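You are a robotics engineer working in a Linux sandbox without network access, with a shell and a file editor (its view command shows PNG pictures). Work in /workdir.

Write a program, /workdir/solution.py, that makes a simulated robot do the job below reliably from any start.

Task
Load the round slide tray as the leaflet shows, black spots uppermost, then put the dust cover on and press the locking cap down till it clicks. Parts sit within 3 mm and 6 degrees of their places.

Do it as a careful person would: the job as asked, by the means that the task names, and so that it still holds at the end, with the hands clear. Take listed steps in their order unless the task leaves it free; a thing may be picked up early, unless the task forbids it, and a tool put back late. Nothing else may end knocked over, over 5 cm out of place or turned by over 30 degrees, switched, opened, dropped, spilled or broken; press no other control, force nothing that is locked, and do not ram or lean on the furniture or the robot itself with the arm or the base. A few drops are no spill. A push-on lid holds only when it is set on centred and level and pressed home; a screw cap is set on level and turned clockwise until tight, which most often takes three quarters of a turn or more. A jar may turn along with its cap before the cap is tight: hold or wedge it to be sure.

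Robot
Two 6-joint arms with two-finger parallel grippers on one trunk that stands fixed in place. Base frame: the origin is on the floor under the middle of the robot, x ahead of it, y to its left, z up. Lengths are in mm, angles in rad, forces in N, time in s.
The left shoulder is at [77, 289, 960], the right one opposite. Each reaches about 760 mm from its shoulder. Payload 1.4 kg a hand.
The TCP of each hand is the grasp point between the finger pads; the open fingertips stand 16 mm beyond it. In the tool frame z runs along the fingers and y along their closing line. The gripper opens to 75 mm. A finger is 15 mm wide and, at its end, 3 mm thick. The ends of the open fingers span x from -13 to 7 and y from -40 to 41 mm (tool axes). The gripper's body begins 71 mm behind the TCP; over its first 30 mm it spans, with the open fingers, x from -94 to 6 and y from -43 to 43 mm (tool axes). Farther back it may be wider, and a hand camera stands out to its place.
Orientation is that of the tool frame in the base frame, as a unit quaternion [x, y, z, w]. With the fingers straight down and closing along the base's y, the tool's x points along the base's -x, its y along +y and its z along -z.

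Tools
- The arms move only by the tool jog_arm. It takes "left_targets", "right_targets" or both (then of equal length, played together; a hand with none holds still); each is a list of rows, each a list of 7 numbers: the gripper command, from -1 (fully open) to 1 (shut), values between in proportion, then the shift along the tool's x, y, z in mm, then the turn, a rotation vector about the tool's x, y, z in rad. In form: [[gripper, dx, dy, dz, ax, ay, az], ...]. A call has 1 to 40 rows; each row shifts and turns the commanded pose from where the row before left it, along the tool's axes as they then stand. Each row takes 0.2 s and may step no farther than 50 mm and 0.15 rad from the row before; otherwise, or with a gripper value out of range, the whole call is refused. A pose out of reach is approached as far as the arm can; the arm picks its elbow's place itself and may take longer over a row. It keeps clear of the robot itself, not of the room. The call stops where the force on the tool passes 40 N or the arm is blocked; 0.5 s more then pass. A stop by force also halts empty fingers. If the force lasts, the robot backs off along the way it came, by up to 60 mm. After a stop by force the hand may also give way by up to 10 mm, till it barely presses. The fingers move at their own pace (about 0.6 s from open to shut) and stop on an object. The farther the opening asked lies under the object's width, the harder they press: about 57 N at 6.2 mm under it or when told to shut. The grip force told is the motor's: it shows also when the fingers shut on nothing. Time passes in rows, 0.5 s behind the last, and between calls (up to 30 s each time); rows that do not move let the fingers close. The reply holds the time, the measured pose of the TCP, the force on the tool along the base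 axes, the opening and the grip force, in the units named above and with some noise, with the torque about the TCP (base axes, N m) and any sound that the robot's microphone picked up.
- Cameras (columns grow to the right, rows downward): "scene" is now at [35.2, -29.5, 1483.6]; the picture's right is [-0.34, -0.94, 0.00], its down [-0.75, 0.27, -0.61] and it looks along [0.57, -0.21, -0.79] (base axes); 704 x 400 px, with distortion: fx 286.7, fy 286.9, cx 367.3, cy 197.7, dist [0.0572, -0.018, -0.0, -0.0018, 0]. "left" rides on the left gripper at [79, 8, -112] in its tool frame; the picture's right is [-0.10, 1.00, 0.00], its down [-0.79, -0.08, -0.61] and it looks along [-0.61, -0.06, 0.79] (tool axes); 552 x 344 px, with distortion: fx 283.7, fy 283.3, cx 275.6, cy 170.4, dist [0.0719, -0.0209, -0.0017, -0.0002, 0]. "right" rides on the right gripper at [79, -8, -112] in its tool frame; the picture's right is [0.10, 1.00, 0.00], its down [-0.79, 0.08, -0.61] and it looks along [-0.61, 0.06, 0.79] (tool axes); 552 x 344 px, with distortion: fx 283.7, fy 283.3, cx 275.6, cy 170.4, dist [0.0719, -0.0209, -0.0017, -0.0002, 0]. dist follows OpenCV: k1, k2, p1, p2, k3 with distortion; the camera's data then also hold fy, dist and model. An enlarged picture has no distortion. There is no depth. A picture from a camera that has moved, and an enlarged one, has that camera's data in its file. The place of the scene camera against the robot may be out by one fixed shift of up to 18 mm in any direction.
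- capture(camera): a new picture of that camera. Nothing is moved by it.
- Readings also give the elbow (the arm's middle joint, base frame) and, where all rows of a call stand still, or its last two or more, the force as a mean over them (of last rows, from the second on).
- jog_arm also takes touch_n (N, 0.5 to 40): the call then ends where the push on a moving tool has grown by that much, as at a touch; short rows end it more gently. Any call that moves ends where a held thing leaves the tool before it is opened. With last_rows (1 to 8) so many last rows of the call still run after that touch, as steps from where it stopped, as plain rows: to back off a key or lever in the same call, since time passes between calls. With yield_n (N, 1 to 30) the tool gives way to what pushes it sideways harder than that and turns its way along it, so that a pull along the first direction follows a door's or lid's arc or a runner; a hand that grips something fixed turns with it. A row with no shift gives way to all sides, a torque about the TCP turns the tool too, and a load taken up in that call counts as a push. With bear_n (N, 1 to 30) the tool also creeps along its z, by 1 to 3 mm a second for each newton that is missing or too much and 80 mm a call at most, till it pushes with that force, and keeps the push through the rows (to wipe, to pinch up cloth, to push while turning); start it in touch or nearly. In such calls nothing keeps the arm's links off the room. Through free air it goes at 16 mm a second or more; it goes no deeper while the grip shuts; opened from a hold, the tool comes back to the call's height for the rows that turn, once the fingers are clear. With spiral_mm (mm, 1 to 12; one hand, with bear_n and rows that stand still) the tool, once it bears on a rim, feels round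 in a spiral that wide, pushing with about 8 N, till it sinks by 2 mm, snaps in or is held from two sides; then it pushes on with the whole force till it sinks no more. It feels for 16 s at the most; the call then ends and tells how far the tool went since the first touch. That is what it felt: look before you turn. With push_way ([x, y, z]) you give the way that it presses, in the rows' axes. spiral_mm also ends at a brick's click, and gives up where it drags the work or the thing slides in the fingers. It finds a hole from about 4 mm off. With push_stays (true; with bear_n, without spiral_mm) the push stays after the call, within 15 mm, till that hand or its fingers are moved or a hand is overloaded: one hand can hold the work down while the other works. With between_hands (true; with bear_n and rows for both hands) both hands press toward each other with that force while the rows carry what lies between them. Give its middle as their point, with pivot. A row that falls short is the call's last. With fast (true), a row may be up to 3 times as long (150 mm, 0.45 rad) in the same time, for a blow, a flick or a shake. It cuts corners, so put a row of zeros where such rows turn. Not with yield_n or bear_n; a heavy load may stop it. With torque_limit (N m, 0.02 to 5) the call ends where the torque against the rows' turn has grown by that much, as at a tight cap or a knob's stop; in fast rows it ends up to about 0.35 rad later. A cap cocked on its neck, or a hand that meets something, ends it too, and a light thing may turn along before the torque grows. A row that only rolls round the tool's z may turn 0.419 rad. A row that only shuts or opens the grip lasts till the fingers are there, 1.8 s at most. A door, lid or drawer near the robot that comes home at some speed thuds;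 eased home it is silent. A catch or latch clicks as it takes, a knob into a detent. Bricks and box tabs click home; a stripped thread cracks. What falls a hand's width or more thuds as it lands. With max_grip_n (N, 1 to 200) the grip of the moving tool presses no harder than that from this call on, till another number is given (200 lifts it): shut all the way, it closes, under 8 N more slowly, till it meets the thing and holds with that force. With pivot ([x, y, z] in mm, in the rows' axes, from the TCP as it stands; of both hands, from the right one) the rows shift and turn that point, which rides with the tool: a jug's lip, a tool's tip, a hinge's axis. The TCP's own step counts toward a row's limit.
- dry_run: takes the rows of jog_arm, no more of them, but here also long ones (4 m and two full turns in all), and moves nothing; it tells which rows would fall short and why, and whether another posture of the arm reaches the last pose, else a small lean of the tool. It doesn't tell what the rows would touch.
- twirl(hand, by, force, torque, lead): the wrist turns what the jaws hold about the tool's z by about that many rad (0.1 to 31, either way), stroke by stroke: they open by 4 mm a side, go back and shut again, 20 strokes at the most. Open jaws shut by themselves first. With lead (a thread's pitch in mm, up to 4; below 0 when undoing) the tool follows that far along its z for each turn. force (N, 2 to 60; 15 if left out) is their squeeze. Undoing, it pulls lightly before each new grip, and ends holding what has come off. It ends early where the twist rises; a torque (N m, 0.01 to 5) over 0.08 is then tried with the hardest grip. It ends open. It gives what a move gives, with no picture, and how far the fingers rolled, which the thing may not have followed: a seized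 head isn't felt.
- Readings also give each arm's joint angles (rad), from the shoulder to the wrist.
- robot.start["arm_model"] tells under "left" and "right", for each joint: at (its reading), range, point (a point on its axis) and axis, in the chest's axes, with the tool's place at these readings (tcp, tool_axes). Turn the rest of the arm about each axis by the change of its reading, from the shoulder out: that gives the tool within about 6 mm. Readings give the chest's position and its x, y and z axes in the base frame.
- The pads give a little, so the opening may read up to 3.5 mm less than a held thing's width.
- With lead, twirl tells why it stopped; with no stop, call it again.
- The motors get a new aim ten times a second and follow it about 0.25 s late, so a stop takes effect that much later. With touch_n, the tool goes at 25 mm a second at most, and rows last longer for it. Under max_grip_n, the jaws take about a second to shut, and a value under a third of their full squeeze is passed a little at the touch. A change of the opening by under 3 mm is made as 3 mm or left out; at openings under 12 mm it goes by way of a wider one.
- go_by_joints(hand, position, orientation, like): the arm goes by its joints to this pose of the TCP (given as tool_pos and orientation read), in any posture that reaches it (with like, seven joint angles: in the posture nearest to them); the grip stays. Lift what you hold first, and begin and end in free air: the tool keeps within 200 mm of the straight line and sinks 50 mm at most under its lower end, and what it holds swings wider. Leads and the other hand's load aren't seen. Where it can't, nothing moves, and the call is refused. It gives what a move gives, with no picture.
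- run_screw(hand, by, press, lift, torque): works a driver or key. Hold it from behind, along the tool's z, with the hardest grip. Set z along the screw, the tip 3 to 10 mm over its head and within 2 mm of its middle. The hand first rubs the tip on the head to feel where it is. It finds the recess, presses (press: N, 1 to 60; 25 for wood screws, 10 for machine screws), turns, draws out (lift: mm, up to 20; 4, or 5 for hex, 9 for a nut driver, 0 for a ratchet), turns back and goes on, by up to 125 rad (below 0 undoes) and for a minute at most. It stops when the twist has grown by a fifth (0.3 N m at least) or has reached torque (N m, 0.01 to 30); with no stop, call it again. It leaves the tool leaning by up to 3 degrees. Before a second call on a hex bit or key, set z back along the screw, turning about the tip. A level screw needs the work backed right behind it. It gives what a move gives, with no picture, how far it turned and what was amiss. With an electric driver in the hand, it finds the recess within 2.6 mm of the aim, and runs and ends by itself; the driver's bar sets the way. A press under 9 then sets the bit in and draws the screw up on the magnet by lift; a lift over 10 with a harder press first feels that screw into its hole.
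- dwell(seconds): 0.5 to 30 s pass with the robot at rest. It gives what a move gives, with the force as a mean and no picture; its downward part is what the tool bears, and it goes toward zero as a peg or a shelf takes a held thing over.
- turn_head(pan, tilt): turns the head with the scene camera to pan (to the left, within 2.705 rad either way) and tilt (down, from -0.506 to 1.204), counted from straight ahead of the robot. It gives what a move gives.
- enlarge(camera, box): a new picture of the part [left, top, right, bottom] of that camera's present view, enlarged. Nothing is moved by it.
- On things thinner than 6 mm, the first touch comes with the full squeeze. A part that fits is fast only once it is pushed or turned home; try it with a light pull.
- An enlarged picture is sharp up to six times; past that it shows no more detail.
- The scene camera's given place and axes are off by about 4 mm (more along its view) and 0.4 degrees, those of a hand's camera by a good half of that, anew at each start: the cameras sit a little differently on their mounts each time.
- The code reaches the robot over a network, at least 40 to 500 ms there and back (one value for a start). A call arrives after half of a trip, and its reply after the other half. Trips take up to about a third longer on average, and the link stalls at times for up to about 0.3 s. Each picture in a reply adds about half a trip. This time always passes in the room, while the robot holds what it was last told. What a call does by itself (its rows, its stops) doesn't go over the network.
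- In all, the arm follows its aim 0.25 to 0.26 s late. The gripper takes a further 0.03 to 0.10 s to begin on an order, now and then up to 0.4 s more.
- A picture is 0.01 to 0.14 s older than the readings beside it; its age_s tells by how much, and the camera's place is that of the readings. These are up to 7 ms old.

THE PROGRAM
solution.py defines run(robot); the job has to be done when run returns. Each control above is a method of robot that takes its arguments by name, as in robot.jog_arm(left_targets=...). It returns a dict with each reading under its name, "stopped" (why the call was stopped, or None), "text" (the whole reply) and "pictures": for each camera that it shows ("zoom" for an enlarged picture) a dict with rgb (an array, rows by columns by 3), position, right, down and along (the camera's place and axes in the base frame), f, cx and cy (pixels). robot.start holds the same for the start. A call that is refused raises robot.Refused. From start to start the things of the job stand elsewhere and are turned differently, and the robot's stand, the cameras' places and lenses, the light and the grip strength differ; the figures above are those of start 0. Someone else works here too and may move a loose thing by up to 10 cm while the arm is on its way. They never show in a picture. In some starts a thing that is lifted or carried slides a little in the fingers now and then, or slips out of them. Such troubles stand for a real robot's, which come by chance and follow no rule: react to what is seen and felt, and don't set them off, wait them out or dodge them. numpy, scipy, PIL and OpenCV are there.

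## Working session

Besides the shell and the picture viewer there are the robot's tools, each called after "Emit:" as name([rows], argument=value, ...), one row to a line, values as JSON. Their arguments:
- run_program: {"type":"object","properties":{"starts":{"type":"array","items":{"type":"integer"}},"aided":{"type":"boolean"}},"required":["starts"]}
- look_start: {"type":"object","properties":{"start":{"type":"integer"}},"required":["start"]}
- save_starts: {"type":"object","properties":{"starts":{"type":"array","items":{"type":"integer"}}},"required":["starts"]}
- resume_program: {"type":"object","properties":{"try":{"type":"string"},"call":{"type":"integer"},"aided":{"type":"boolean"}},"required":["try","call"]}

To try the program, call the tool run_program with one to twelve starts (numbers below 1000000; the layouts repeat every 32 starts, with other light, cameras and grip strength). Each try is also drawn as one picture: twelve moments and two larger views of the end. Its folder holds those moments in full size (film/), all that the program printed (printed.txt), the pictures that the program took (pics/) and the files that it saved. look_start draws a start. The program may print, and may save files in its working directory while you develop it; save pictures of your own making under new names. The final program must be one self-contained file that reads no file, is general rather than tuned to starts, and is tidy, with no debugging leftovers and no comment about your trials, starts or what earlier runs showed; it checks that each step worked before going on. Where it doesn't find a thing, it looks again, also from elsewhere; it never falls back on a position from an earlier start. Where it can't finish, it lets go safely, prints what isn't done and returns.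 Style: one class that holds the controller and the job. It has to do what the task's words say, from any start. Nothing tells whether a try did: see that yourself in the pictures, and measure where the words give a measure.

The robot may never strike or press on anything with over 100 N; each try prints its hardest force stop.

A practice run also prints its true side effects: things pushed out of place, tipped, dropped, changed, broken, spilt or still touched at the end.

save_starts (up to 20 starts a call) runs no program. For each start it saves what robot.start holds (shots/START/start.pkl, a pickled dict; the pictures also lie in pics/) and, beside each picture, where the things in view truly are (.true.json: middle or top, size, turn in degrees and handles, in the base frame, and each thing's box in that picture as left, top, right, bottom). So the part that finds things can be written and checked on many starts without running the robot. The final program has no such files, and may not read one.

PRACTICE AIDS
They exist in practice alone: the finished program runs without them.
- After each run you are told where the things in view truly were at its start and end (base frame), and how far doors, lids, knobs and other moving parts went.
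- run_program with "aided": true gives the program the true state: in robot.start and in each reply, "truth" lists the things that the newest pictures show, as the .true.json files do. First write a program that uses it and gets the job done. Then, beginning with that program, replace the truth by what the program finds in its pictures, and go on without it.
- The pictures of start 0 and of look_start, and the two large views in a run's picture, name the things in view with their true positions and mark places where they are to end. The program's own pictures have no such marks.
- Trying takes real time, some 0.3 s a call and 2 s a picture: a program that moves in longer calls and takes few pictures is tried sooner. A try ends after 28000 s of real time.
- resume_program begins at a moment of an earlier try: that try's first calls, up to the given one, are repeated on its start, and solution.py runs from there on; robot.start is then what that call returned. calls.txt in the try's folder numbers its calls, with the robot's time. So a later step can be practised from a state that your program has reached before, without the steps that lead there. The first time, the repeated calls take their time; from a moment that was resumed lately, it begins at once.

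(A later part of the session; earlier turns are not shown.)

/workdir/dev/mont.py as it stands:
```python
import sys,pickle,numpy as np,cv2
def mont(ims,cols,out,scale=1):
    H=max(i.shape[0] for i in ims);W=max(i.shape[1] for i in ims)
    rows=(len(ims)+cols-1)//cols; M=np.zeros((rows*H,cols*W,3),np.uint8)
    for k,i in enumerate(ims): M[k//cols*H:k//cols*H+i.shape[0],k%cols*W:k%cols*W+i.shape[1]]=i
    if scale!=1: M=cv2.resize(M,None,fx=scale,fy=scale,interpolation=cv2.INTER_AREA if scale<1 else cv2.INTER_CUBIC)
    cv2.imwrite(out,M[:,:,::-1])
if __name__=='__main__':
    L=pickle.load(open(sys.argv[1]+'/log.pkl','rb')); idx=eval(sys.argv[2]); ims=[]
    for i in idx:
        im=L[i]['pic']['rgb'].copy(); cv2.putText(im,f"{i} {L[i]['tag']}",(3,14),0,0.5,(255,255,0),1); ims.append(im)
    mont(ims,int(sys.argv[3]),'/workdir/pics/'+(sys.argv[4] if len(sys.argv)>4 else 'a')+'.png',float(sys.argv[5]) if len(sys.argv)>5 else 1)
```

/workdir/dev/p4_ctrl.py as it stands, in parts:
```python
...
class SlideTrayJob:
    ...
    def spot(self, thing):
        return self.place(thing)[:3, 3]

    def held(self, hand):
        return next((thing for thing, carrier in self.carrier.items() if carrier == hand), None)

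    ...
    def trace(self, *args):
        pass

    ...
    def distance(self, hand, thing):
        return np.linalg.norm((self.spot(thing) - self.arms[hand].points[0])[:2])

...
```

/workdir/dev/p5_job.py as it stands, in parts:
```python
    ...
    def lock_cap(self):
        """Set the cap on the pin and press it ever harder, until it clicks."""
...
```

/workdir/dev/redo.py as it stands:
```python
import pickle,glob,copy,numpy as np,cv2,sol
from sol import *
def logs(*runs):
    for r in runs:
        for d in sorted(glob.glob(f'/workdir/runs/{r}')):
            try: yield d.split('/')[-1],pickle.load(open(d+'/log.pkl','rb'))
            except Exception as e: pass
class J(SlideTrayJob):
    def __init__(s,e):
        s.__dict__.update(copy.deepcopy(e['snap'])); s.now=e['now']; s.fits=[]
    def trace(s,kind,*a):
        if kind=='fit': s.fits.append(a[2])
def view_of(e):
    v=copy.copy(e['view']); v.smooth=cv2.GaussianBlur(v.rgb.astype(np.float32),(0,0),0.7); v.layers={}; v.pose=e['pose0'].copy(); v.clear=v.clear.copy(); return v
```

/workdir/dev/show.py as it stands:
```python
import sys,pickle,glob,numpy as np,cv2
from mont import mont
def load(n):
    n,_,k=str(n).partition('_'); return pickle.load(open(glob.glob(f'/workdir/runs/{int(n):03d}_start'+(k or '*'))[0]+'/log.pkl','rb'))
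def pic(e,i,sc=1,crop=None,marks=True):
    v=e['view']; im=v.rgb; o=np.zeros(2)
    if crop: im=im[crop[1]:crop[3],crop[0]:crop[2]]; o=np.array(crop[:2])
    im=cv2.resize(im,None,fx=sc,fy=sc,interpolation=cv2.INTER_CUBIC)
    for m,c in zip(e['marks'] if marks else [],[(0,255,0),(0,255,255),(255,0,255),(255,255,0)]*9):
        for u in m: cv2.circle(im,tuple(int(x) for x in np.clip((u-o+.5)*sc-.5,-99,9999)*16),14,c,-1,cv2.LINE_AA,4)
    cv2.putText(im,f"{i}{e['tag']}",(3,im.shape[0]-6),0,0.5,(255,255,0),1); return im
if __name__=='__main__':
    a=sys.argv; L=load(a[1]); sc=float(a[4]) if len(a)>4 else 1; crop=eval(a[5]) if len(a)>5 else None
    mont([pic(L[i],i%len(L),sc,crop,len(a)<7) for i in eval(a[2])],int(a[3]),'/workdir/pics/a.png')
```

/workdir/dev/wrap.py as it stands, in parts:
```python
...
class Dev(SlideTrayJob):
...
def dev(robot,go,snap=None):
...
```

```bash
cd /workdir/runs/071_start320; ls; grep -n "MARK cover" trace.txt; awk '/MARK cover/{f=1} f' trace.txt | cut -c1-260 | head -120
```

```text
calls.txt
film
film.png
log.pkl
pics
printed.txt
snap_135_slot3.pkl
snap_161_slot4.pkl
snap_209_slot5.pkl
snap_236_slot6.pkl
snap_281_slot7.pkl
snap_308_cover.pkl
snap_33_slot0.pkl
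snap_347_mishap.pkl
snap_352_mishap.pkl
snap_357_mishap.pkl
snap_362_mishap.pkl
snap_367_mishap.pkl
snap_372_mishap.pkl
snap_377_mishap.pkl
snap_382_mishap.pkl
snap_385_mishap.pkl
snap_64_slot1.pkl
snap_90_slot2.pkl
solution.py
trace.txt
297:[308] t=561.6 MARK cover
[308] t=561.6 MARK cover
#87 right cover n=58 share=0.69 [-3.8 -1.1 -1. ] [-0.2  0.1  5.9]
[311] t=572.1 draw in right 746.92 52.0 [-80.   -2.4   0. ]
#88 right cover n=43 share=0.90 [-1.8 -1.5 -1.3] [-0.1  0.2  5.2]
    settle 12 [-0.9  1.9 -3. ] [-0.5  0.1 -0.4]
    settle 0 [-1.  -0.3  0.2] [ 0.3  0.1 -0. ]
[318] t=592.8 find cover
#90 scene cover n=84 share=0.88 [-5.7 -2.   0.1] [-0.1  0.1  2.3]
#91 right cover n=59 share=0.86 [-2.7  1.3 -0.5] [-0.2  0.   4. ]
[325] t=608.9 drag right cover 50.0 [ 4.   0.1 29. ] 680.52 [-47.9 -14.4  -0. ]
    settle 22 [-1.7  0.3 -1.9] [-0.1  0.3 -0.2]
    settle 8 [-0.2 -0.2 -0.3] [0.2 0.1 0.1]
    settle 0 [-0.3  0.3 -0.4] [ 0.1 -0.   0. ]
[330] t=618.3 gripped cover 38.8
[331] t=619.3 gripped cover 38.8
[332] t=622.4 gone [-48.7 -12.3  -0. ] [3.0, 0.7, 0.0]
[333] t=623.9 gone [-48.9 -13.2  -0. ] [-1.6, 1.5, -0.1]
[336] t=629.2 find cover
#93 scene cover n=87 share=0.91 [-1.5  7.6  0.2] [ 0.1  0.1 -3. ]
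[340] t=635.9 plan cover right 40.0
#94 right cover n=67 share=1.00 [-2.7  0.6 -0.6] [-0.2  0.2 -4.3]
#95 right cover n=74 share=0.89 [70.7 12.4 -0.3] [-0.3  0.2 -3.2]
    surprise 0 5804
    surprise 0.3 93
   TEXT 346 right hand out of reach, approached as far as the arm can: row 7 (row 7: the arm is stretched; short by 11.0 mm and 0.0 rad)
[346] STOPPED None
    settle 22 [ 15.5   2.7 -10. ] [ 0.2  1.1 -0.2]
   TEXT 347 right hand out of reach, approached as far as the arm can: row 1 (row 1: the arm is stretched; short by 7.0 mm and 0.0 rad)
[347] STOPPED None
[347] t=650.8 MISHAP the right arm fell short
[347] t=650.8 MARK mishap
Mishap: the right arm fell short.
   TEXT 352 right hand out of reach, approached as far as the arm can: row 2 (row 2: the arm is stretched; short by 12.0 mm and 0.0 rad)
[352] STOPPED None
[352] t=655.0 MISHAP the right arm fell short
[352] t=655.0 MARK mishap
Mishap: the right arm fell short.
   TEXT 357 right hand out of reach, approached as far as the arm can: row 3 (row 3: the arm is stretched; short by 15.0 mm and 0.0 rad)
[357] STOPPED None
[357] t=659.2 MISHAP the right arm fell short
[357] t=659.2 MARK mishap
Mishap: the right arm fell short.
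   TEXT 362 right hand out of reach, approached as far as the arm can: row 3 (row 3: the arm is stretched; short by 15.0 mm and 0.0 rad)
[362] STOPPED None
[362] t=663.5 MISHAP the right arm fell short
[362] t=663.5 MARK mishap
Mishap: the right arm fell short.
   TEXT 367 right hand out of reach, approached as far as the arm can: row 3 (row 3: the arm is stretched; short by 15.0 mm and 0.0 rad)
[367] STOPPED None
[367] t=667.7 MISHAP the right arm fell short
[367] t=667.7 MARK mishap
Mishap: the right arm fell short.
   TEXT 372 right hand out of reach, approached as far as the arm can: row 2 (row 2: the arm is stretched; short by 12.0 mm and 0.0 rad)
[372] STOPPED None
[372] t=671.7 MISHAP the right arm fell short
[372] t=671.7 MARK mishap
Mishap: the right arm fell short.
   TEXT 377 right hand out of reach, approached as far as the arm can: row 2 (row 2: the arm is stretched; short by 11.0 mm and 0.0 rad)
[377] STOPPED None
[377] t=675.6 MISHAP the right arm fell short
[377] t=675.6 MARK mishap
Mishap: the right arm fell short.
   TEXT 382 right hand out of reach, approached as far as the arm can: row 2 (row 2: the arm is stretched; short by 11.0 mm and 0.0 rad)
[382] STOPPED None
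[382] t=679.8 MISHAP the right arm fell short
[382] t=679.8 MARK mishap
Mishap: the right arm fell short.
[385] t=679.8 MISHAP GAVE UP too many mishaps
[385] t=679.8 MARK mishap
Gave up: too many mishaps.
Not done: putting the cover on, locking the cap.
left off [ 0.3 -0.2 -0.  -0.9  2.   0.5] gain% [ 0.   0.   0.   0.2 -0.3 -0.2] foot [2.4 1.4 0.9] mount [-0.2 -0.   0.5] [ 0. -0. -0.]
right off [ 0.1  0.2 -0.2  0.1 -0.2  1.4] gain% [-0.3  0.1  0.9  1.1  0.2 -0.5] foot [ 7.2 -0.4 -0.8] mount [ 2.5 -1.4  1.2] [-0.  -0.3 -0.1]
scene [ -2.6 -11.3   7.7] table [-0.4]
cpu 31.221653292 clock 688.9 calls 392 pics 126
```

```bash
cd /workdir/runs/071_start288; awk '/MARK cover/{f=1} f' trace.txt | cut -c1-200 | head -150
```

```text
[323] t=474.7 MARK cover
#87 right cover n=57 share=0.70 [-2.2 -0.1 -0.7] [-0.3  0.1 -5. ]
[326] t=483.9 draw in right 751.21 52.0 [-109.9   -3.6    0. ]
#88 right cover n=43 share=0.88 [-2.3  1.5 -0.9] [0.1 0.2 4.6]
    settle 12 [-0.9  2.2 -2.1] [-0.2  0.2  0. ]
    settle 0 [-0.6  2.  -2.9] [-0.6  0.1 -0.1]
    settle 0 [-0.2 -0.7  1.3] [0.4 0.  0.2]
[334] t=503.5 find cover
#90 scene cover n=88 share=0.93 [-3.4  4.7  0.2] [-0.   0.1  0.9]
[338] t=511.2 plan cover right 45.0
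#91 right cover n=64 share=0.96 [-1.9  0.4 -0.5] [-0.2  0.1 -4. ]
#92 right cover n=62 share=0.93 [-0.5 -0.  -0.7] [-0.3  0.  -4.5]
    settle 22 [-2.8 -1.2 -3.5] [ 0.3  0.5 -0.1]
    settle 8 [-0.9 -0.8  0.1] [-0.1  0.  -0.1]
    settle 0 [-0.4 -0.4  0.1] [0.2 0.  0.1]
[347] t=525.3 gripped cover 38.9
[348] t=526.0 gripped cover 38.9
[351] t=531.6 realigned right 12.68
#93 right tray n=48 share=0.80 [ 1.5 -0.6 -0.1] [0.2 0.  0.1]
#93 right cover n=30 share=0.48 [ 0.6  0.1 -1.4] [-0.4 -1.2  0. ]
    settle 12 [ 5.5 -1.2  4.3] [ 0.2 -1.2  0. ]
    settle 0 [ 1.8 -0.7  2.4] [ 0.1 -0.4  0.1]
#94 left tray n=129 share=0.90 [-0.5 -0.6 -0.5] [-0.1 -0.2 -0. ]
#94 left cover n=65 share=0.78 [ 2.2 -0.2 -0.3] [-0.3 -1.1  0. ]
#95 right tray n=58 share=0.73 [ 0.1  0.1 -0.4] [0.  0.1 0.1]
#95 right cover n=38 share=0.61 [-0.6 -0.1 -1.1] [-0.  -0.2 -0. ]
    settle 5 [ 2.2 -0.2  3.2] [-0.  -0.5 -0.1]
    settle 0 [ 0.6 -0.3 -0.1] [ 0.  -0.5 -0. ]
[360] t=544.1 entered 13 [0. 0.] [-0.3  0.1  2.8]
    settle 0 [-0.2 -0.1 -1.2] [-0.  -0.4 -0.2]
[362] t=545.3 out of sight tray
[362] t=545.3 down [0.9 0.  1.2]
#97 right tray n=60 share=0.77 [-0.3 -0.2 -0.7] [0.  0.1 0. ]
#97 right cover n=43 share=0.68 [ 0.7  0.  -0.2] [0.1 0.1 0. ]
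#98 left tray n=112 share=0.78 [ 0.5 -1.3  0.1] [-0.3 -0.2 -0. ]
#98 left cover n=75 share=0.80 [-0.   0.3  0. ] [-0.  -0.2 -0. ]
[367] t=550.2 released cover [ 0.5  0.  -0.2  0.1 -0.   0. ]
[367] t=550.2 MARK cap
[367] t=550.2 plan cap right 40.0
#99 right cap n=48 share=0.96 [-2.5 -3.1 -1.3] [-0.   0.1  0. ]
#100 right cap n=51 share=1.00 [ 0.5  0.1 -0.5] [ 0. -0.  0.]
    settle 22 [ 0.4 -0.5 -2.2] [ 0.   0.1 -0.1]
    settle 8 [ 0.5  0.4 -0.3] [ 0.   0.1 -0.1]
    settle 0 [ 0.3 -0.  -0.1] [ 0.  -0.  -0.2]
[377] t=567.6 gripped cap 24.6
[378] t=568.3 gripped cap 24.6
[381] t=573.7 out of sight tray
#101 right cap n=46 share=0.88 [ 1.5 -0.1 -0.1] [-0.1 -0.7 -0. ]
    settle 12 [-0.7  1.4 -3.2] [-0.   0.3 -0.2]
    settle 0 [ 1.  -0.2 -0.5] [ 0.2 -0.3 -0.1]
#102 left tray n=105 share=0.85 [-0.2 -1.4 -1.3] [ 0.  -0.1 -0. ]
#102 left cap n=32 share=1.00 [ 2.9 -0.2  0.8] [0.5 0.  0. ]
#103 right tray n=77 share=0.79 [2.  2.2 0.3] [ 0.1 -0.1 -0. ]
#103 right cap n=43 share=0.83 [ 0.3  0.2 -0.2] [ 0.3 -1.   0. ]
    settle 5 [3.  0.8 4.3] [-0.  -0.5  0.1]
    settle 0 [-0.4  0.1 -3.4] [-0.1 -0.   0.2]
[389] t=586.1 entered 13 [0. 0.] [ 1.5 -0.1 10.4]
[390] t=588.1 entered 28 [0. 0.] [ 4.8 -1.   5.7]
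    settle 0 [-3.6  1.2 -6.6] [-0.2  0.8 -0. ]
    settle 0 [-3.5  0.8 -3.4] [0.  0.6 0.1]
    settle 0 [-3.3  0.2 -3.1] [-0.1  0.6  0.2]
    settle 0 [-3.3  0.5 -3. ] [0.  0.8 0.1]
#104 right tray n=63 share=0.78 [ 0.1  0.2 -0.2] [0.  0.1 0.2]
[395] t=592.2 down [ 4.  -0.6  3.5]
[396] t=593.7 press 12 [2.8, 0.2, 5.6] [3.8 0.  1.9]
[397] t=594.8 press 24 [-3.6, -1.0, 8.4] [3.5 0.5 0.9]
[398] t=596.2 press 36 [-4.8, -0.8, 11.6] [3.6 1.  0.3]
[399] t=597.6 press 48 [-10.0, -3.5, 15.6] [ 3.8  1.1 -0.4]
[400] t=598.9 press 60 [-12.1, -4.5, 18.4] [ 4.2  1.  -1.1]
[401] t=600.3 press 72 [-17.1, -5.7, 21.8] [ 4.6  0.9 -1.6]
[402] t=601.6 press 84 [-8.0, -2.4, 14.9] [38.  13.3 -3.1]
[403] t=603.0 press 96 [-14.0, -4.9, 18.9] [38.3 13.4 -3.8]
[404] t=605.8 MISHAP the cap did not click
[404] t=605.8 MARK mishap
Mishap: the cap did not click.
[408] t=608.2 MARK cap
[410] t=610.4 realigned right 7.21
#108 right tray n=58 share=0.82 [7.9 0.3 0.2] [ 0.1 -0.  -6.5]
    surprise 0 515
#108 right cap n=27 share=0.52 [0.7 0.6 0.1] [ 1.2 -0.7  0. ]
    settle 12 [-0.1  1.  -2.6] [0.2 0.2 0.2]
    settle 0 [-0.3  0.  -1.7] [ 0.1 -0.2 -0.3]
#109 left tray n=106 share=0.83 [ 0.1 -0.7 -0.4] [-0.2 -0.1 -0.5]
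#109 left cap n=12 share=0.39 [ 1.4 -1.2  2.2] [-0.3  0.1  0. ]
#110 right tray n=75 share=0.76 [-0.4  0.7 -0.3] [0. 0. 0.]
#110 right cap n=27 share=0.52 [0.3 1.1 0.1] [ 1.5 -1.1 -0. ]
    settle 5 [-1.1  0.6 -1.8] [-0.3 -0.1 -0.1]
    settle 0 [0.7 0.9 2.2] [-0.3 -0.4 -0.1]
[418] t=617.7 entered 13 [0. 0.] [4.3 0.5 7.4]
[419] t=619.2 entered 28 [0. 0.] [ 4.2 -0.3  2.7]
    settle 0 [-4.2  0.3 -4.6] [-0.2  1.5 -0.3]
    settle 0 [-3.8  0.5 -3.4] [-0.1  1.2  0. ]
    settle 0 [-3.9  0.6 -3.2] [-0.   0.7 -0. ]
    settle 0 [-3.5  0.2 -2.9] [ 0.1  0.9 -0.2]
#111 right tray n=63 share=0.78 [-0.9  0.7 -0.8] [-0.   0.1  0.2]
[424] t=623.3 down [ 5.1 -0.6  3.6]
[425] t=624.8 press 12 [0.6, -1.0, 5.9] [4.8 0.1 2.2]
[426] t=626.0 press 24 [0.9, 0.8, 10.0] [4.7 0.5 1.7]
[427] t=627.1 press 36 [-13.5, -4.7, 10.5] [ 5.  -0.8  0.7]
[428] t=628.5 press 48 [-7.8, -1.8, 14.4] [ 4.7  1.  -0. ]
[429] t=629.9 press 60 [-11.6, -3.9, 17.6] [ 4.9  0.5 -0.4]
[430] t=631.2 press 72 [-12.8, -5.0, 22.3] [ 5.4  0.7 -1.2]
[431] t=632.6 press 84 [-15.0, -4.8, 24.4] [ 6.3  0.6 -1.8]
[432] t=633.9 press 96 [-1.9, -2.5, 11.7] [ 43.2  13.7 -22.6]
[433] t=636.7 MISHAP the cap did not click
[433] t=636.7 MARK mishap
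Mishap: the cap did not click.
[437] t=639.0 MARK cap
    settle 20 [-1.2  0.4 -3.3] [-0.2  0.2  0. ]
    settle 0 [-1.1 -0.5  0.4] [-0.2  0.3  0. ]
#115 right cap n=48 share=0.92 [14.8 -1.7  0.1] [-0.1  0.1 -0. ]
#116 left cap n=10 share=0.19 [ 1.4 -5.3  0.2] [-0. -0. -0.]
[445] t=651.0 released cap [14.  -1.6  0.   0.   0.   0. ]
[445] t=651.0 MISHAP the right arm can't take the cap to the tray
[445] t=651.0 MARK mishap
Mishap: the right arm can't take the cap to the tray.
[450] t=654.4 MARK cap
[450] t=654.4 plan cap right 45.0
#120 right cap n=48 share=0.92 [-0.6 -0.5 -0.1] [-0.   0.1 -0. ]
#121 right cap n=48 share=0.92 [ 0.   0.2 -0. ] [-0.1  0.1 -0. ]
    settle 22 [ 1.  -0.2 -0.8] [ 0.2 -0.1 -0.1]
    settle 8 [2.5 0.1 0.9] [-0.1 -0.5  0. ]
    settle 0 [ 5.2  4.4 -1.5] [-0.6 -0.9 -0.2]
    settle 0 [ 3.7  4.7 -0.8] [-0.6 -0.9 -0. ]
    settle 0 [1.8 5.  0.1] [-0.9 -0.5 -0.2]
    settle 0 [-0.3  4.5 -0.1] [-0.6  0.2 -0.1]
[463] t=673.9 gripped cap 23.0
[464] t=674.7 gripped cap 23.0
[467] t=679.8 out of sight tray
#122 right cap n=40 share=0.77 [ 1.3 -0.1 -1.2] [-0.4 -0.5  0. ]
    settle 12 [ 1.  -0.2 -2.4] [-0.2  0.1 -0.2]
    settle 0 [-0.6 -1.3  0.1] [ 0.2 -0.1 -0.1]
#123 left tray n=103 share=0.82 [-27.2  -7.9  -0.8] [-0.  -0.  -1.3]
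    surprise 0 407
#123 left cap n=30 share=1.00 [ 2.7 -1.2  1.9] [-0.5 -0.   0. ]
[472] t=688.0 out of sight tray
#124 right cap n=38 share=0.73 [ 1.2 -0.  -0.4] [-0.1 -0.4  0. ]
    settle 5 [-0.8  1.4  3.7] [ 0.2 -0.5  0.4]
    settle 0 [-0.   0.3  1.3] [ 0.2 -0.2 -0.1]
[475] t=692.9 entered 13 [0. 0.] [ 4.9  0.2 13.6]
    settle 5 [-2.3 -0.4 -6. ] [ 0.3  0.5 -0. ]
    settle 0 [ 0.5  0.4 -0.2] [-0.2 -0.1 -0.1]
[479] t=698.5 entered 13 [-1.5 -0.1] [ 4.3 -0.2 13.1]
    settle 12 [2.7 0.3 8.8] [-0.3 -0.9 -0.1]
    settle 0 [-1.6 -0.  -5.1] [0.1 0.5 0.1]
#125 left tray n=105 share=0.84 [ 0.3 -0.3 -0.6] [-0.1 -0.  -0.1]
#125 left cap n=27 share=0.90 [ 0.8 -0.5  0.5] [-0.7  0.1  0. ]
#126 right tray n=58 share=0.78 [ 2.2  0.6 -0.3] [ 0.1 -0.  -0.2]
#126 right cap n=39 share=0.75 [ 0.9  0.  -0.4] [-0.3 -0.6  0. ]
    settle 5 [-0.2  0.  -4.3] [0.2 0.5 0.2]
```

```bash
cd /workdir/runs/071_start192; awk '/MARK cover/{f=1} f' trace.txt | cut -c1-200 | head -130
```

```text
[310] t=531.6 MARK cover
#87 right cover n=55 share=0.67 [-3.5 -1.  -0.6] [-0.2  0.1 -4. ]
[313] t=542.5 draw in right 743.48 52.0 [-80.   -2.3   0. ]
#88 right cover n=43 share=0.90 [-2.6 -0.4 -1. ] [-0.   0.3  4.7]
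    settle 12 [ 0.6 -1.1 -3.2] [-0.2  0.1 -0.3]
    settle 0 [ 1.   0.7 -2. ] [0.2 0.  0.1]
    settle 0 [-1.5  1.6 -0.9] [-0.2  0.1  0. ]
[321] t=563.8 find cover
#90 scene cover n=85 share=0.90 [-9.   1.4  0.1] [0. 0. 2.]
#91 right cover n=53 share=0.78 [-3.   1.4 -0.6] [-0.2  0.   5. ]
[328] t=579.2 drag right cover 50.0 [ 4.   0.1 29. ] 678.27 [-47.9 -14.3  -0. ]
    settle 22 [-0.1  0.9 -2.9] [-0.3  0.2 -0.1]
    settle 8 [-1.5  0.6 -0.9] [0.1 0.1 0.1]
    settle 0 [-0.8  1.9 -1. ] [-0.1  0.   0.1]
[333] t=587.8 gripped cover 39.0
[334] t=588.8 gripped cover 39.0
[335] t=591.8 gone [-47.3 -12.    0. ] [2.6, 0.2, 0.0]
[336] t=593.1 gone [-47.2 -12.9   0. ] [1.8, 0.5, -0.3]
[339] t=598.1 find cover
#93 scene cover n=87 share=0.93 [-3.8  5.4 -0. ] [ 0.1  0.  -2.2]
[343] t=604.6 plan cover right 40.0
#94 right cover n=67 share=1.00 [-1.9  1.3 -1. ] [-0.3  0.2  6.3]
#95 right cover n=64 share=0.97 [ 0.9  0.2 -0.7] [-0.2  0.1  1.3]
    settle 22 [-0.8  0.2 -4.1] [-0.   0.3 -0.1]
    settle 8 [ 1.1  0.2 -0.1] [-0.   0.2 -0.1]
    settle 0 [-0.7  1.7  0.2] [-0.  -0.1 -0. ]
    settle 0 [-1.2 -0.2 -0.5] [ 0.1  0.  -0.1]
[353] t=622.2 gripped cover 39.4
[354] t=623.2 gripped cover 39.4
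[357] t=629.8 realigned right 12.18
#96 right tray n=62 share=0.79 [ 0.9 -0.5 -0. ] [0.2 0.  0.3]
#96 right cover n=36 share=0.59 [ 0.2 -0.4 -0.8] [-0.4 -0.2 -0. ]
    settle 12 [ 3.8 -0.1  1.2] [-0.1 -0.9  0.1]
    settle 0 [ 2.9 -0.7  5.1] [ 0.2 -0.7 -0. ]
#97 left tray n=122 share=0.82 [-0.9 -0.8 -0.4] [-0.2 -0.2 -0. ]
#97 left cover n=68 share=0.83 [ 1.1  0.6 -0.5] [-0.2  0.1  0. ]
#98 right tray n=83 share=0.81 [ 0.8 -0.2 -0.3] [ 0.2  0.  -0. ]
#98 right cover n=35 share=0.56 [-0.3  0.1  0. ] [-0.  -0.2 -0. ]
    settle 5 [ 1.  -1.3  1.5] [-0.1 -0.2  0.2]
    settle 0 [ 1.1 -1.   2.5] [-0.  -0.6  0.2]
    settle 0 [0.1 0.2 3.6] [ 0.2 -0.2 -0. ]
[367] t=645.5 entered 13 [0. 0.] [ 1.4 -0.2  9.7]
[368] t=647.8 entered 28 [0. 0.] [ 2.3 -0.2 -0.3]
    settle 0 [ -2.2   0.3 -17.1] [ 0.2  1.  -0.2]
    settle 0 [ -2.1   0.1 -16.7] [ 0.2  0.6 -0.2]
    settle 0 [ -2.3   0.7 -16.2] [ 0.2  0.6 -0.2]
    settle 0 [ -2.3  -0.7 -16. ] [0.1 0.7 0.2]
#99 right tray n=58 share=0.70 [-1.4  0.7 -1.6] [-0.   0.2  0.5]
[373] t=652.6 down [ 3.9  0.3 16.8]
[373] t=652.6 MISHAP the cover did not go into its place
[373] t=652.6 MARK mishap
Mishap: the cover did not go into its place.
[377] t=657.3 MARK cover
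[379] t=659.9 realigned right 13.37
#103 right tray n=42 share=0.89 [-24.1  -2.5   0.3] [-0.1  0.  -0.1]
    surprise 0 469
#103 right cover n=13 share=0.22 [-1.3 -1.9 -1. ] [-0.7  0.3 -0. ]
    settle 12 [ 4.8  1.3 10. ] [ 0.  -1.6 -0.1]
    settle 0 [ 0.7  1.  -1.2] [-0.1 -0.3  0.1]
#104 left tray n=123 share=0.84 [-3.  -1.  -0.3] [-0.  -0.1 -0.3]
#104 left cover n=8 share=0.10 [ 1.2  1.2 -0.9] [0.3 1.1 0. ]
#105 right tray n=78 share=0.76 [-0.4  0.9 -0.3] [ 0.1  0.  -0.1]
#105 right cover n=12 share=0.20 [-0.2 -2.   3.3] [-1.2 -1.9  0. ]
    settle 5 [ 1.7 -0.3  3.6] [-0.1 -0.4  0.1]
    settle 0 [ 0.9  0.5 -1.7] [-0.3 -0.3  0. ]
[387] t=669.5 entered 13 [0. 0.] [ 2.  -1.6  8.9]
[388] t=671.5 entered 28 [0. 0.] [ 1.7 -0.2 -0.4]
    settle 0 [ -1.7   0.5 -16.8] [-0.3  1.1 -0. ]
    settle 0 [ -1.6   0.4 -16.4] [-0.2  0.4  0.3]
    settle 0 [ -1.7   1.4 -16.1] [-0.1  0.   0.2]
    settle 0 [ -1.8   1.3 -15.7] [-0.1  0.   0.2]
#106 right tray n=56 share=0.67 [-0.4 -1.  -1.7] [-0.1  0.2 -0. ]
[393] t=676.3 down [ 3.  -0.5 16.6]
[393] t=676.3 MISHAP the cover did not go into its place
[393] t=676.3 MARK mishap
Mishap: the cover did not go into its place.
[397] t=681.0 MARK cover
[399] t=683.6 realigned right 10.8
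#110 right tray n=23 share=0.53 [-23.8  -2.4   0.1] [-0.   0.  -1.6]
#110 right cover n=13 share=0.21 [-0.8  2.6  2.5] [ 0.9 -0.7 -0. ]
    settle 12 [ 4.5  0.6 -0.9] [ 0.1 -0.9 -0.2]
    settle 0 [2.3 0.6 3.5] [-0.2 -0.6 -0. ]
#111 left tray n=63 share=0.43 [-22.3  -9.7  -0.1] [-0.1  0.2  2.4]
#112 right tray n=44 share=0.46 [-15.8   1.8  -0.6] [-0.1  0.1  3.1]
[404] t=687.5 MISHAP the tray is not where it was
[404] t=687.5 MARK mishap
Mishap: the tray is not where it was.
[408] t=692.8 find tray
#117 scene tray n=77 share=0.37 [ 2.2 -1.6 -0.4] [0.  0.1 1. ]
#117 scene tray n=97 share=0.47 [ 5.1 -2.1 -0.1] [-0.   0.  -6.2]
#117 scene tray n=86 share=0.41 [-2.3 -1.4  0.1] [-0.   0.1  7.3]
#118 scene tray n=80 share=0.39 [ 6.3 -8.7 -0.2] [-0.1  0.2  2. ]
#118 scene tray n=92 share=0.44 [ 6.2 -8.6 -0.2] [ 0.   0.  -6.6]
#118 scene tray n=89 share=0.42 [ 0.7 -7.2  0.1] [-0.   0.1  7.3]
#118 scene tray n=87 share=0.41 [ 37.3 -71.4  -0.2] [-0.   0.3 -2.3]
#118 scene tray n=90 share=0.43 [ 31.8 -78.1  -0.1] [ 0.  -0.  -6.6]
#118 scene tray n=96 share=0.48 [ 55.9 -63.4  -0.4] [ -0.1   0.2 -16.1]
#118 scene tray n=41 share=0.19 [-66.5 -44.4   0. ] [-0.1  0.1  2.1]
#118 scene tray n=36 share=0.17 [  4.9 -64.5   0.1] [-0.   0.  -0.8]
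#118 scene tray n=36 share=0.17 [-56.6 -20.5  -0.1] [0.  0.  1.7]
#119 scene tray n=85 share=0.41 [19.4 -8.   0.1] [-0.  -0.   2.8]
#119 scene tray n=98 share=0.47 [19.4 -9.8 -0.3] [-0.1  0.1 -6.6]
#119 scene tray n=91 share=0.43 [14. -4.  0.] [-0.   0.2  7.6]
#119 scene tray n=65 share=0.31 [72.6 56.8  0.1] [-0.  -0.  -2.6]
#119 scene tray n=58 share=0.27 [82.9 38.2  0.1] [ 0.1  0.  -5.9]
#119 scene tray n=43 share=0.20 [ 27.9 -27.1  -0.1] [ 0.1  0.1 -2.7]
#119 scene tray n=85 share=0.41 [36.9 44.   0.1] [-0.   0.   2.8]
#119 scene tray n=85 share=0.41 [44.  36.8  0.2] [-0.1 -0.  -7.1]
#119 scene tray n=90 share=0.43 [22.  50.3  0.2] [-0.   0.2  7.5]
#120 scene tray n=83 share=0.40 [-15.8  44.4  -0.1] [-0.1  0.   2.4]
#120 scene tray n=93 share=0.45 [-5.6 47.7 -0.3] [-0.1 -0.  -6.3]
#120 scene tray n=88 share=0.42 [-29.2  41.6  -0.1] [-0.   0.2  7.4]
#120 scene tray n=43 share=0.20 [ 45.4 -47.4   0. ] [-0.   0.1 -0.2]
#120 scene tray n=37 share=0.18 [ 39.9 -43.4  -0.1] [-0.   0.  -4.1]
#120 scene tray n=40 share=0.19 [ 27.9 -26.3  -0. ] [ 0.   0.2 -2.7]
#120 scene tray n=83 share=0.40 [36.5 42.9 -0.1] [-0.1  0.   2.4]
#120 scene tray n=81 share=0.39 [43.4 35.8 -0.1] [-0.1  0.  -7.4]
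#120 scene tray n=88 share=0.42 [22.5 49.2  0.1] [-0.   0.2  7.5]
#121 scene tray n=76 share=0.37 [23.3 17.  -0.1] [-0.1  0.   2.8]
#121 scene tray n=94 share=0.45 [27.  13.8 -0.2] [-0.   0.1 -6.6]
#121 scene tray n=82 share=0.39 [13.2 20.9  0. ] [-0.   0.2  7.5]
#121 scene tray n=42 share=0.20 [-1.2  9.6 -0.1] [ 0.   0.  -0.2]
#121 scene tray n=43 share=0.21 [ 44.7 -49.6   0. ] [-0.  -0.  -1.3]
#121 scene tray n=42 share=0.20 [ 27.5 -26.3  -0.1] [ 0.   0.1 -3. ]
#121 scene tray n=76 share=0.37 [37.3 43.3 -0.2] [-0.1  0.1  2.7]
#121 scene tray n=88 share=0.43 [45.1 37.1 -0.1] [-0.   0.1 -6. ]
#121 scene tray n=88 share=0.42 [22.3 49.2 -0. ] [-0.   0.3  7.5]
#123 scene tray n=83 share=0.40 [ 4.4 -2.2 -0.5] [-0.1  0.2  1.9]
#123 scene tray n=98 share=0.47 [ 4.8 -1.9 -0.2] [-0.   0.1 -6.8]
#123 scene tray n=82 share=0.39 [-2.8 -2.   0. ] [0.  0.2 6.9]
```

```bash
cd /workdir/dev; python3 show.py 71_192 "[96,97,98,99,100,101,103,104,105]" 3
```

```text
(no output)
```

View /workdir/pics/a.png

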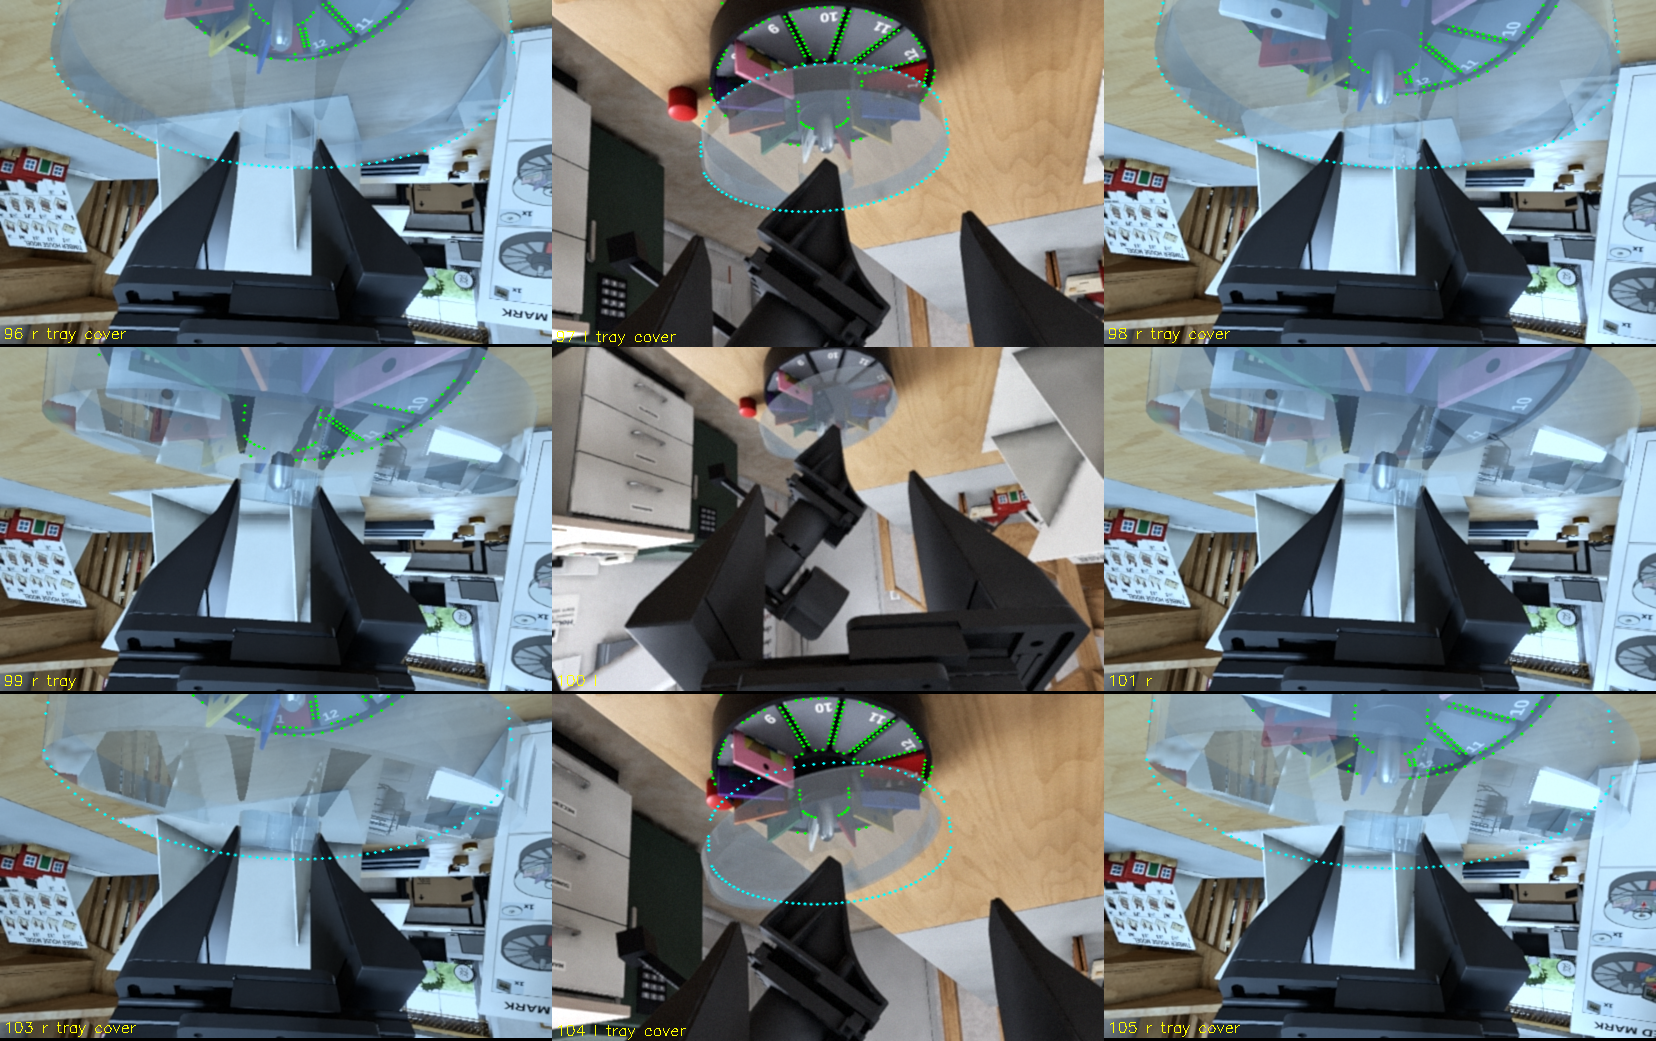

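```bash
cd /workdir/runs; cat > /workdir/dev/stat_cap.py <<'E'
import glob,re,sys
for d in sorted(glob.glob('/workdir/runs/0[4-9]*_start*')):
    try: t=open(d+'/trace.txt').read()
    except: continue
    if 'MARK cap' not in t or 'MARK cover' not in t: continue
    c=t[t.index('MARK cover'):t.index('MARK cap')]; p=t[t.index('MARK cap'):]
    f=lambda s:[re.sub(r'\s+',' ',x) for x in re.findall(r'entered \d+ \[.*?\] (\[.*?\])',s)][:3]
    pr=re.findall(r'press (\d+) (\[.*?\])',p)
    print(d[14:].replace('_start','_'),re.findall(r'plan cover (\w)\w+ (-?\d+)',c)[-1:],*f(c),'|',re.findall(r'plan cap (\w)\w+ (-?\d+)',p)[:1],*f(p),pr[-1:],'NOCLICK' if 'did not click' in p else '', 'pop' if 'pop' in p else '')
E
python3 /workdir/dev/stat_cap.py | tr -d "'(),"  | cut -c1-190 | tail -75
```

```text
040_101 [r 15] [-0.1 0.3 0.5] | [r 30] [-0.3 -0.2 1.2] [12 [-1.4 -0.6 6.7]]  
040_103 [r 15] [-0.2 0.5 0.8] | [r 15] [ 0.3 -0.2 1.8] [12 [2.6 1.2 7.1]]  
040_104 [r 15] [ 0.7 -0.2 0.1] | [r 40] [0.3 0.6 1.4] [12 [-2.6 -0.6 8.5]]  
040_106 [r 15] [ 0.9 -0.2 1. ] | [r 20] [-0.5 0.6 2.5] [12 [2.2 0.0 5.2]]  
040_111 [r -5] [-0.1 -0.1 -0.2] | [r 15] [0.3 0.1 1.8] [12 [-4.3 -0.4 7.0]]  
040_96 [r 45] [0.4 0. 8.3] [ 0.1 0.1 -13.2] | [r 40] [ 4.3 -0. 12.4] [-0.8 0.4 2.2] [24 [-1.5 -0.4 9.3]]  
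040_98 [r 20] [-0.3 0.2 0.5] | [r 25] [0.1 0.2 1.6] [24 [0.6 1.0 9.5]]  
040_99 [r 15] [0.1 0.2 1. ] | [r 15] [0.1 0.5 1.5] [12 [2.0 1.0 6.6]]  
041_99 [r 15] | [r 15] []  
046_16 [r 15] [ 0.8 -1.4 1.1] | [r 15] [-0.1 -0.7 1.8] [24 [-0.4 0.4 10.0]]  
046_18 [r 20] [-0.1 0.2 4.3] | [r 25] [ 1.3 0.2 10.3] [-0.3 0.6 -0. ] []  
050_16 [r 15] [0.6 0.7 0.8] | [r 15] [0.1 0.2 1.7] [24 [1.0 0.1 11.3]]  
050_18 [r 20] [0.2 0.7 7.7] [ 0.3 0.6 -8.1] | [r 25] [ 0.3 -0.1 1.6] [24 [1.0 0.1 10.0]]  
050_48 [r 15] [-0.2 0.3 2.6] | [r 15] [ 0.2 -0.4 1.7] [24 [-0.9 0.9 9.7]]  
050_50 [r 20] [-1.1 -0.4 0.2] | [r 25] [ 0. -0.1 1.8] [24 [-2.3 -1.5 9.4]]  
051_49 [r 15] [-0.1 -0.8 3.2] | [r 15] [-0.2 0.2 1.6] [24 [0.5 0.0 8.5]]  
051_51 [r 15] [-0.6 -0. 0.2] | [r 20] [ 0.3 -0.4 1.8] [24 [-0.3 -0.8 10.2]]  
051_52 [r 15] [-0.3 -0.3 -1. ] | [r 15] [-0.3 -0.2 1.6] [12 [4.6 1.5 6.5]]  
051_53 [r 15] [0.7 0.2 5.1] | [r 15] [-0.4 1. 2.2] [24 [1.3 2.2 10.6]]  
051_54 [r 15] [0.1 0.3 1.6] | [r 15] [-0. -0.4 1.9] [24 [-0.9 -0.7 10.4]]  
051_55 [r 20] [ 0.5 -0.2 4.6] | [r 25] [ 0.1 -0.1 2.3] [24 [-0.8 0.8 9.5]]  
051_80 [r 15] [-0.1 -0.2 -0.2] | [r 15] [-0.1 0.4 1.8] [24 [3.1 0.1 11.2]]  
051_82 [r 20] [0.1 0.3 4.9] | [r 25] [-0.8 -0. 1.6] [24 [-1.1 -0.7 9.4]]  
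052_160 [r 40] [ 0.7 -0.3 8.6] [ 0.8 -0.7 -11. ] | [r 40] [ 0.5 -0.1 9. ] [ 1. -0.1 0.6] [36 [-6.7 -2.7 11.4]]  
052_163 [r 15] [-0.2 -0.1 2.7] | [r 15] [-0.1 -0.2 1.6] [24 [2.8 2.0 9.7]]  
052_168 [r 15] [-0. -0.2 0.5] | [r 40] [0.1 0.7 1.4] [12 [-5.4 -1.4 7.8]]  
052_171 [r 20] [0.1 0.6 2. ] | [r 25] [-0.4 0.4 4.5] [24 [0.2 0.1 10.9]]  
052_174 [r 15] [-0. 0.3 0.6] | [r 15] [-0.1 0.4 1.6] [24 [2.0 0.2 11.3]]  
052_182 [r 15] [ 0.1 0.1 -0.4] | [r 15] [-0.2 0.3 1.6] [24 [1.6 0.6 11.7]]  
052_54 [r 15] [-0.3 -0.4 -0.9] | [r 15] [-0.6 0.1 2.2] [24 [-0.2 -0.5 9.4]]  
052_86 [r 15] [-0.1 0.5 0.8] | [r 15] [-0.1 0.2 1.3] [24 [-1.1 -1.4 9.9]]  
055_123457 [r 30] [-1.3 -0.6 -1.5] | [r 25] [-0.2 0. 1.8] [12 [4.5 2.4 6.0]]  
071_230 [r 40] [ 2. 0.1 11.1] [-0.5 -0.1 3.8] | [r 40] [ 1.6 -0.3 9.9] [3.6 0.2 6.1] [84 [-11.1 -4.4 15.4]]  pop
071_256 [r 45] [0.7 0.5 9.3] [1.1 0.4 8.6] [0. 0.5 5.9] | [r 50] [1.3 0.1 8.9] [ 2. -0.2 7.2] [ 0.4 -0.2 3.8] [36 [-4.9 -1.2 7.0]]  
071_288 [r 45] [-0.3 0.1 2.8] | [r 40] [ 1.5 -0.1 10.4] [ 4.8 -1. 5.7] [4.3 0.5 7.4] [96 [-1.9 -2.5 11.7]] NOCLICK 
071_321 [r 30] [0.3 0.2 1.6] | [r 25] [ 0.1 -0.4 4. ] [24 [-0.4 -0.5 7.7]]  
071_326 [r 45] [ 0. -0.4 -0.3] | [r 40] [-0.1 -0.1 1.7] [24 [-3.7 -1.4 10.0]]  
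071_335 [r -5] [ 0.6 -0.5 1.2] | [r 15] [0.2 0.2 1.1] [12 [0.4 0.4 7.7]]  
```

```bash
cd /workdir; cat dev/t53.py; grep -n "367\|366\|368" runs/071_start288/calls.txt | head -5
```

```text
import os; os.environ['OMP_NUM_THREADS']='1'
from redo import *
out=[];ts=[]
for d in sorted(glob.glob('/workdir/runs/0[2-5][0-9]_*/log.pkl')):
    try: L=pickle.load(open(d,'rb'))
    except Exception: continue
    k=[i for i,e in enumerate(L) if e['tag'].startswith(' s rack')]
    if not k or k[0]>30 or k[0]+1>=len(L) or 'blue' not in L[k[0]+1]['places']: continue
    e=L[k[0]]; v=view_of(e); rack=L[k[0]+1]['places']['rack']; anyr=dict.fromkeys(range(8),'any')
    f=match(v,rack,lambda e: rack_edges(e,anyr),np.diag([10,10,3,.01,.01,.03])**2,0); r=[]
    for s in (0,1,-1):
        t=np.array([[slide_shows(v,f.pose@berth(i+s),c) for c in ORDER] for i in range(8)]); a,b=linear_sum_assignment(-t); r.append(t[a,b].min())
    out.append((round(float(r[0]),2),round(float(max(r[1:])),2),d.split('/')[3]))
print(len(out),sorted(out)[:6],sorted(out,key=lambda x:-x[1])[:6])
248:248 368.2 s jog_arm
366:366 550.2 s jog_arm
367:367 550.2 s enlarge
368:368 557.2 s jog_arm
```

```bash
cd /workdir/dev; cp p5_job.py p5_job.bak11; cp p4_ctrl.py p4_ctrl.bak11; cat > ../solution.py <<'E'
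import sys; sys.path.insert(0,'/workdir/dev')
from wrap import *
import wrap
REC=[]
_take=Dev.take
def take(s,reply):
    _take(s,reply)
    if hasattr(s,'aim'): REC.append(dict(aim=copy.deepcopy(s.aim),now={k:x for k,x in reply.items() if k not in('text','pictures')},arms=s.arms))
Dev.take=take
_trace=Dev.trace
def trace(s,kind,*a):
    _trace(s,kind,*a)
    if kind in('entered','down','press') or (kind=='settle' and a[0]==0 and s.held('right')):
        s.robot.capture(camera='scene'); s.robot.capture(camera='left'); T=s.robot.truth
        c,t=T['locking cap'],T['round slide tray']
        g=lambda o: np.array(o.get('middle') or o.get('top'))
        print('      TRUE cap-tray',g(c)-g(t),'est',s.spot('cap')+10*Z-s.spot('tray'),{k:v for k,v in c.items() if k not in('box','name')},'F',s.now['right_wrist_force'])
Dev.trace=trace
def go(j):
    print('dist',j.distance('right','tray'),j.spot('tray'))
    try: j.lock_cap()
    finally: pickle.dump(REC,open('rec.pkl','wb'))
def run(robot): dev(robot,go,'/workdir/runs/071_start288/snap_367_cap.pkl')
E
```

```text
(no output)
```

Emit:
resume_program(try="071_start288", call=367, aided=true)

```text
start 288: the program ran to its end; ended at 577 s after 21 calls; force stops 0; side effects: talk cap is still touched; picture: runs/072_start288/film.png
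truly, at the start (base frame, mm): round slide tray middle [635.0, -96.0, 784.0], turned -56.0 degrees; blue slide middle [429.0, 7.0, 771.0], turned -60.0 degrees; yellow slide middle [375.0, 101.0, 771.0], turned -60.0 degrees; red slide middle [465.0, -55.0, 771.0], turned -60.0 degrees; white slide middle [339.0, 163.0, 771.0], turned -60.0 degrees; green slide middle [393.0, 69.0, 771.0], turned -60.0 degrees; orange slide middle [447.0, -24.0, 771.0], turned -60.0 degrees; purple slide middle [357.0, 132.0, 771.0], turned -60.0 degrees; pink slide middle [411.0, 38.0, 771.0], turned -60.0 degrees; dust cover middle [799.0, -282.0, 757.0], turned 28.0 degrees; locking cap middle [533.0, -191.0, 750.0], turned 95.0 degrees; slide sorter middle [402.0, 54.0, 751.0], turned -60.0 degrees; slide leaflet middle [570.0, 330.0, 873.0], turned -51.0 degrees; front cover middle [145.0, 470.0, 756.0], turned -45.0 degrees; blue ticket pad middle [206.0, 532.0, 758.0], turned -45.0 degrees
truly, at the end (base frame, mm): round slide tray middle [633.0, -99.0, 784.0], turned 96.0 degrees; blue slide middle [690.0, -93.0, 771.0], turned 96.0 degrees; yellow slide middle [686.0, -122.0, 771.0], turned 67.0 degrees; red slide middle [667.0, -145.0, 771.0], turned 37.0 degrees; white slide middle [639.0, -156.0, 771.0], turned 6.0 degrees; green slide middle [610.0, -151.0, 771.0], turned -24.0 degrees; orange slide middle [587.0, -133.0, 771.0], turned -54.0 degrees; purple slide middle [577.0, -106.0, 771.0], turned -84.0 degrees; pink slide middle [581.0, -77.0, 771.0], turned -114.0 degrees; dust cover middle [633.0, -99.0, 799.0], turned 44.0 degrees; locking cap middle [635.0, -100.0, 856.0], turned 101.0 degrees; slide sorter middle [402.0, 54.0, 751.0], turned -60.0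 degrees; blue ticket pad middle [206.0, 532.0, 758.0], turned -45.0 degrees; front cover middle [145.0, 470.0, 756.0], turned -45.0 degrees; ribbed board middle [85.0, 530.0, 747.0], turned -45.0 degrees; box leaflet middle [220.0, 750.0, 873.0], turned 135.0 degrees
 line 17, in trace
    print('      TRUE cap-tray',g(c)-g(t),'est',s.spot('cap')+10*Z-s.spot('tray'),{k:v for k,v in c.items() if k not in('box','name')},'F',s.now['right_wrist_force'])
                                ~~~~^~~~~
TypeError: unsupported operand type(s) for -: 'NoneType' and 'NoneType'
```

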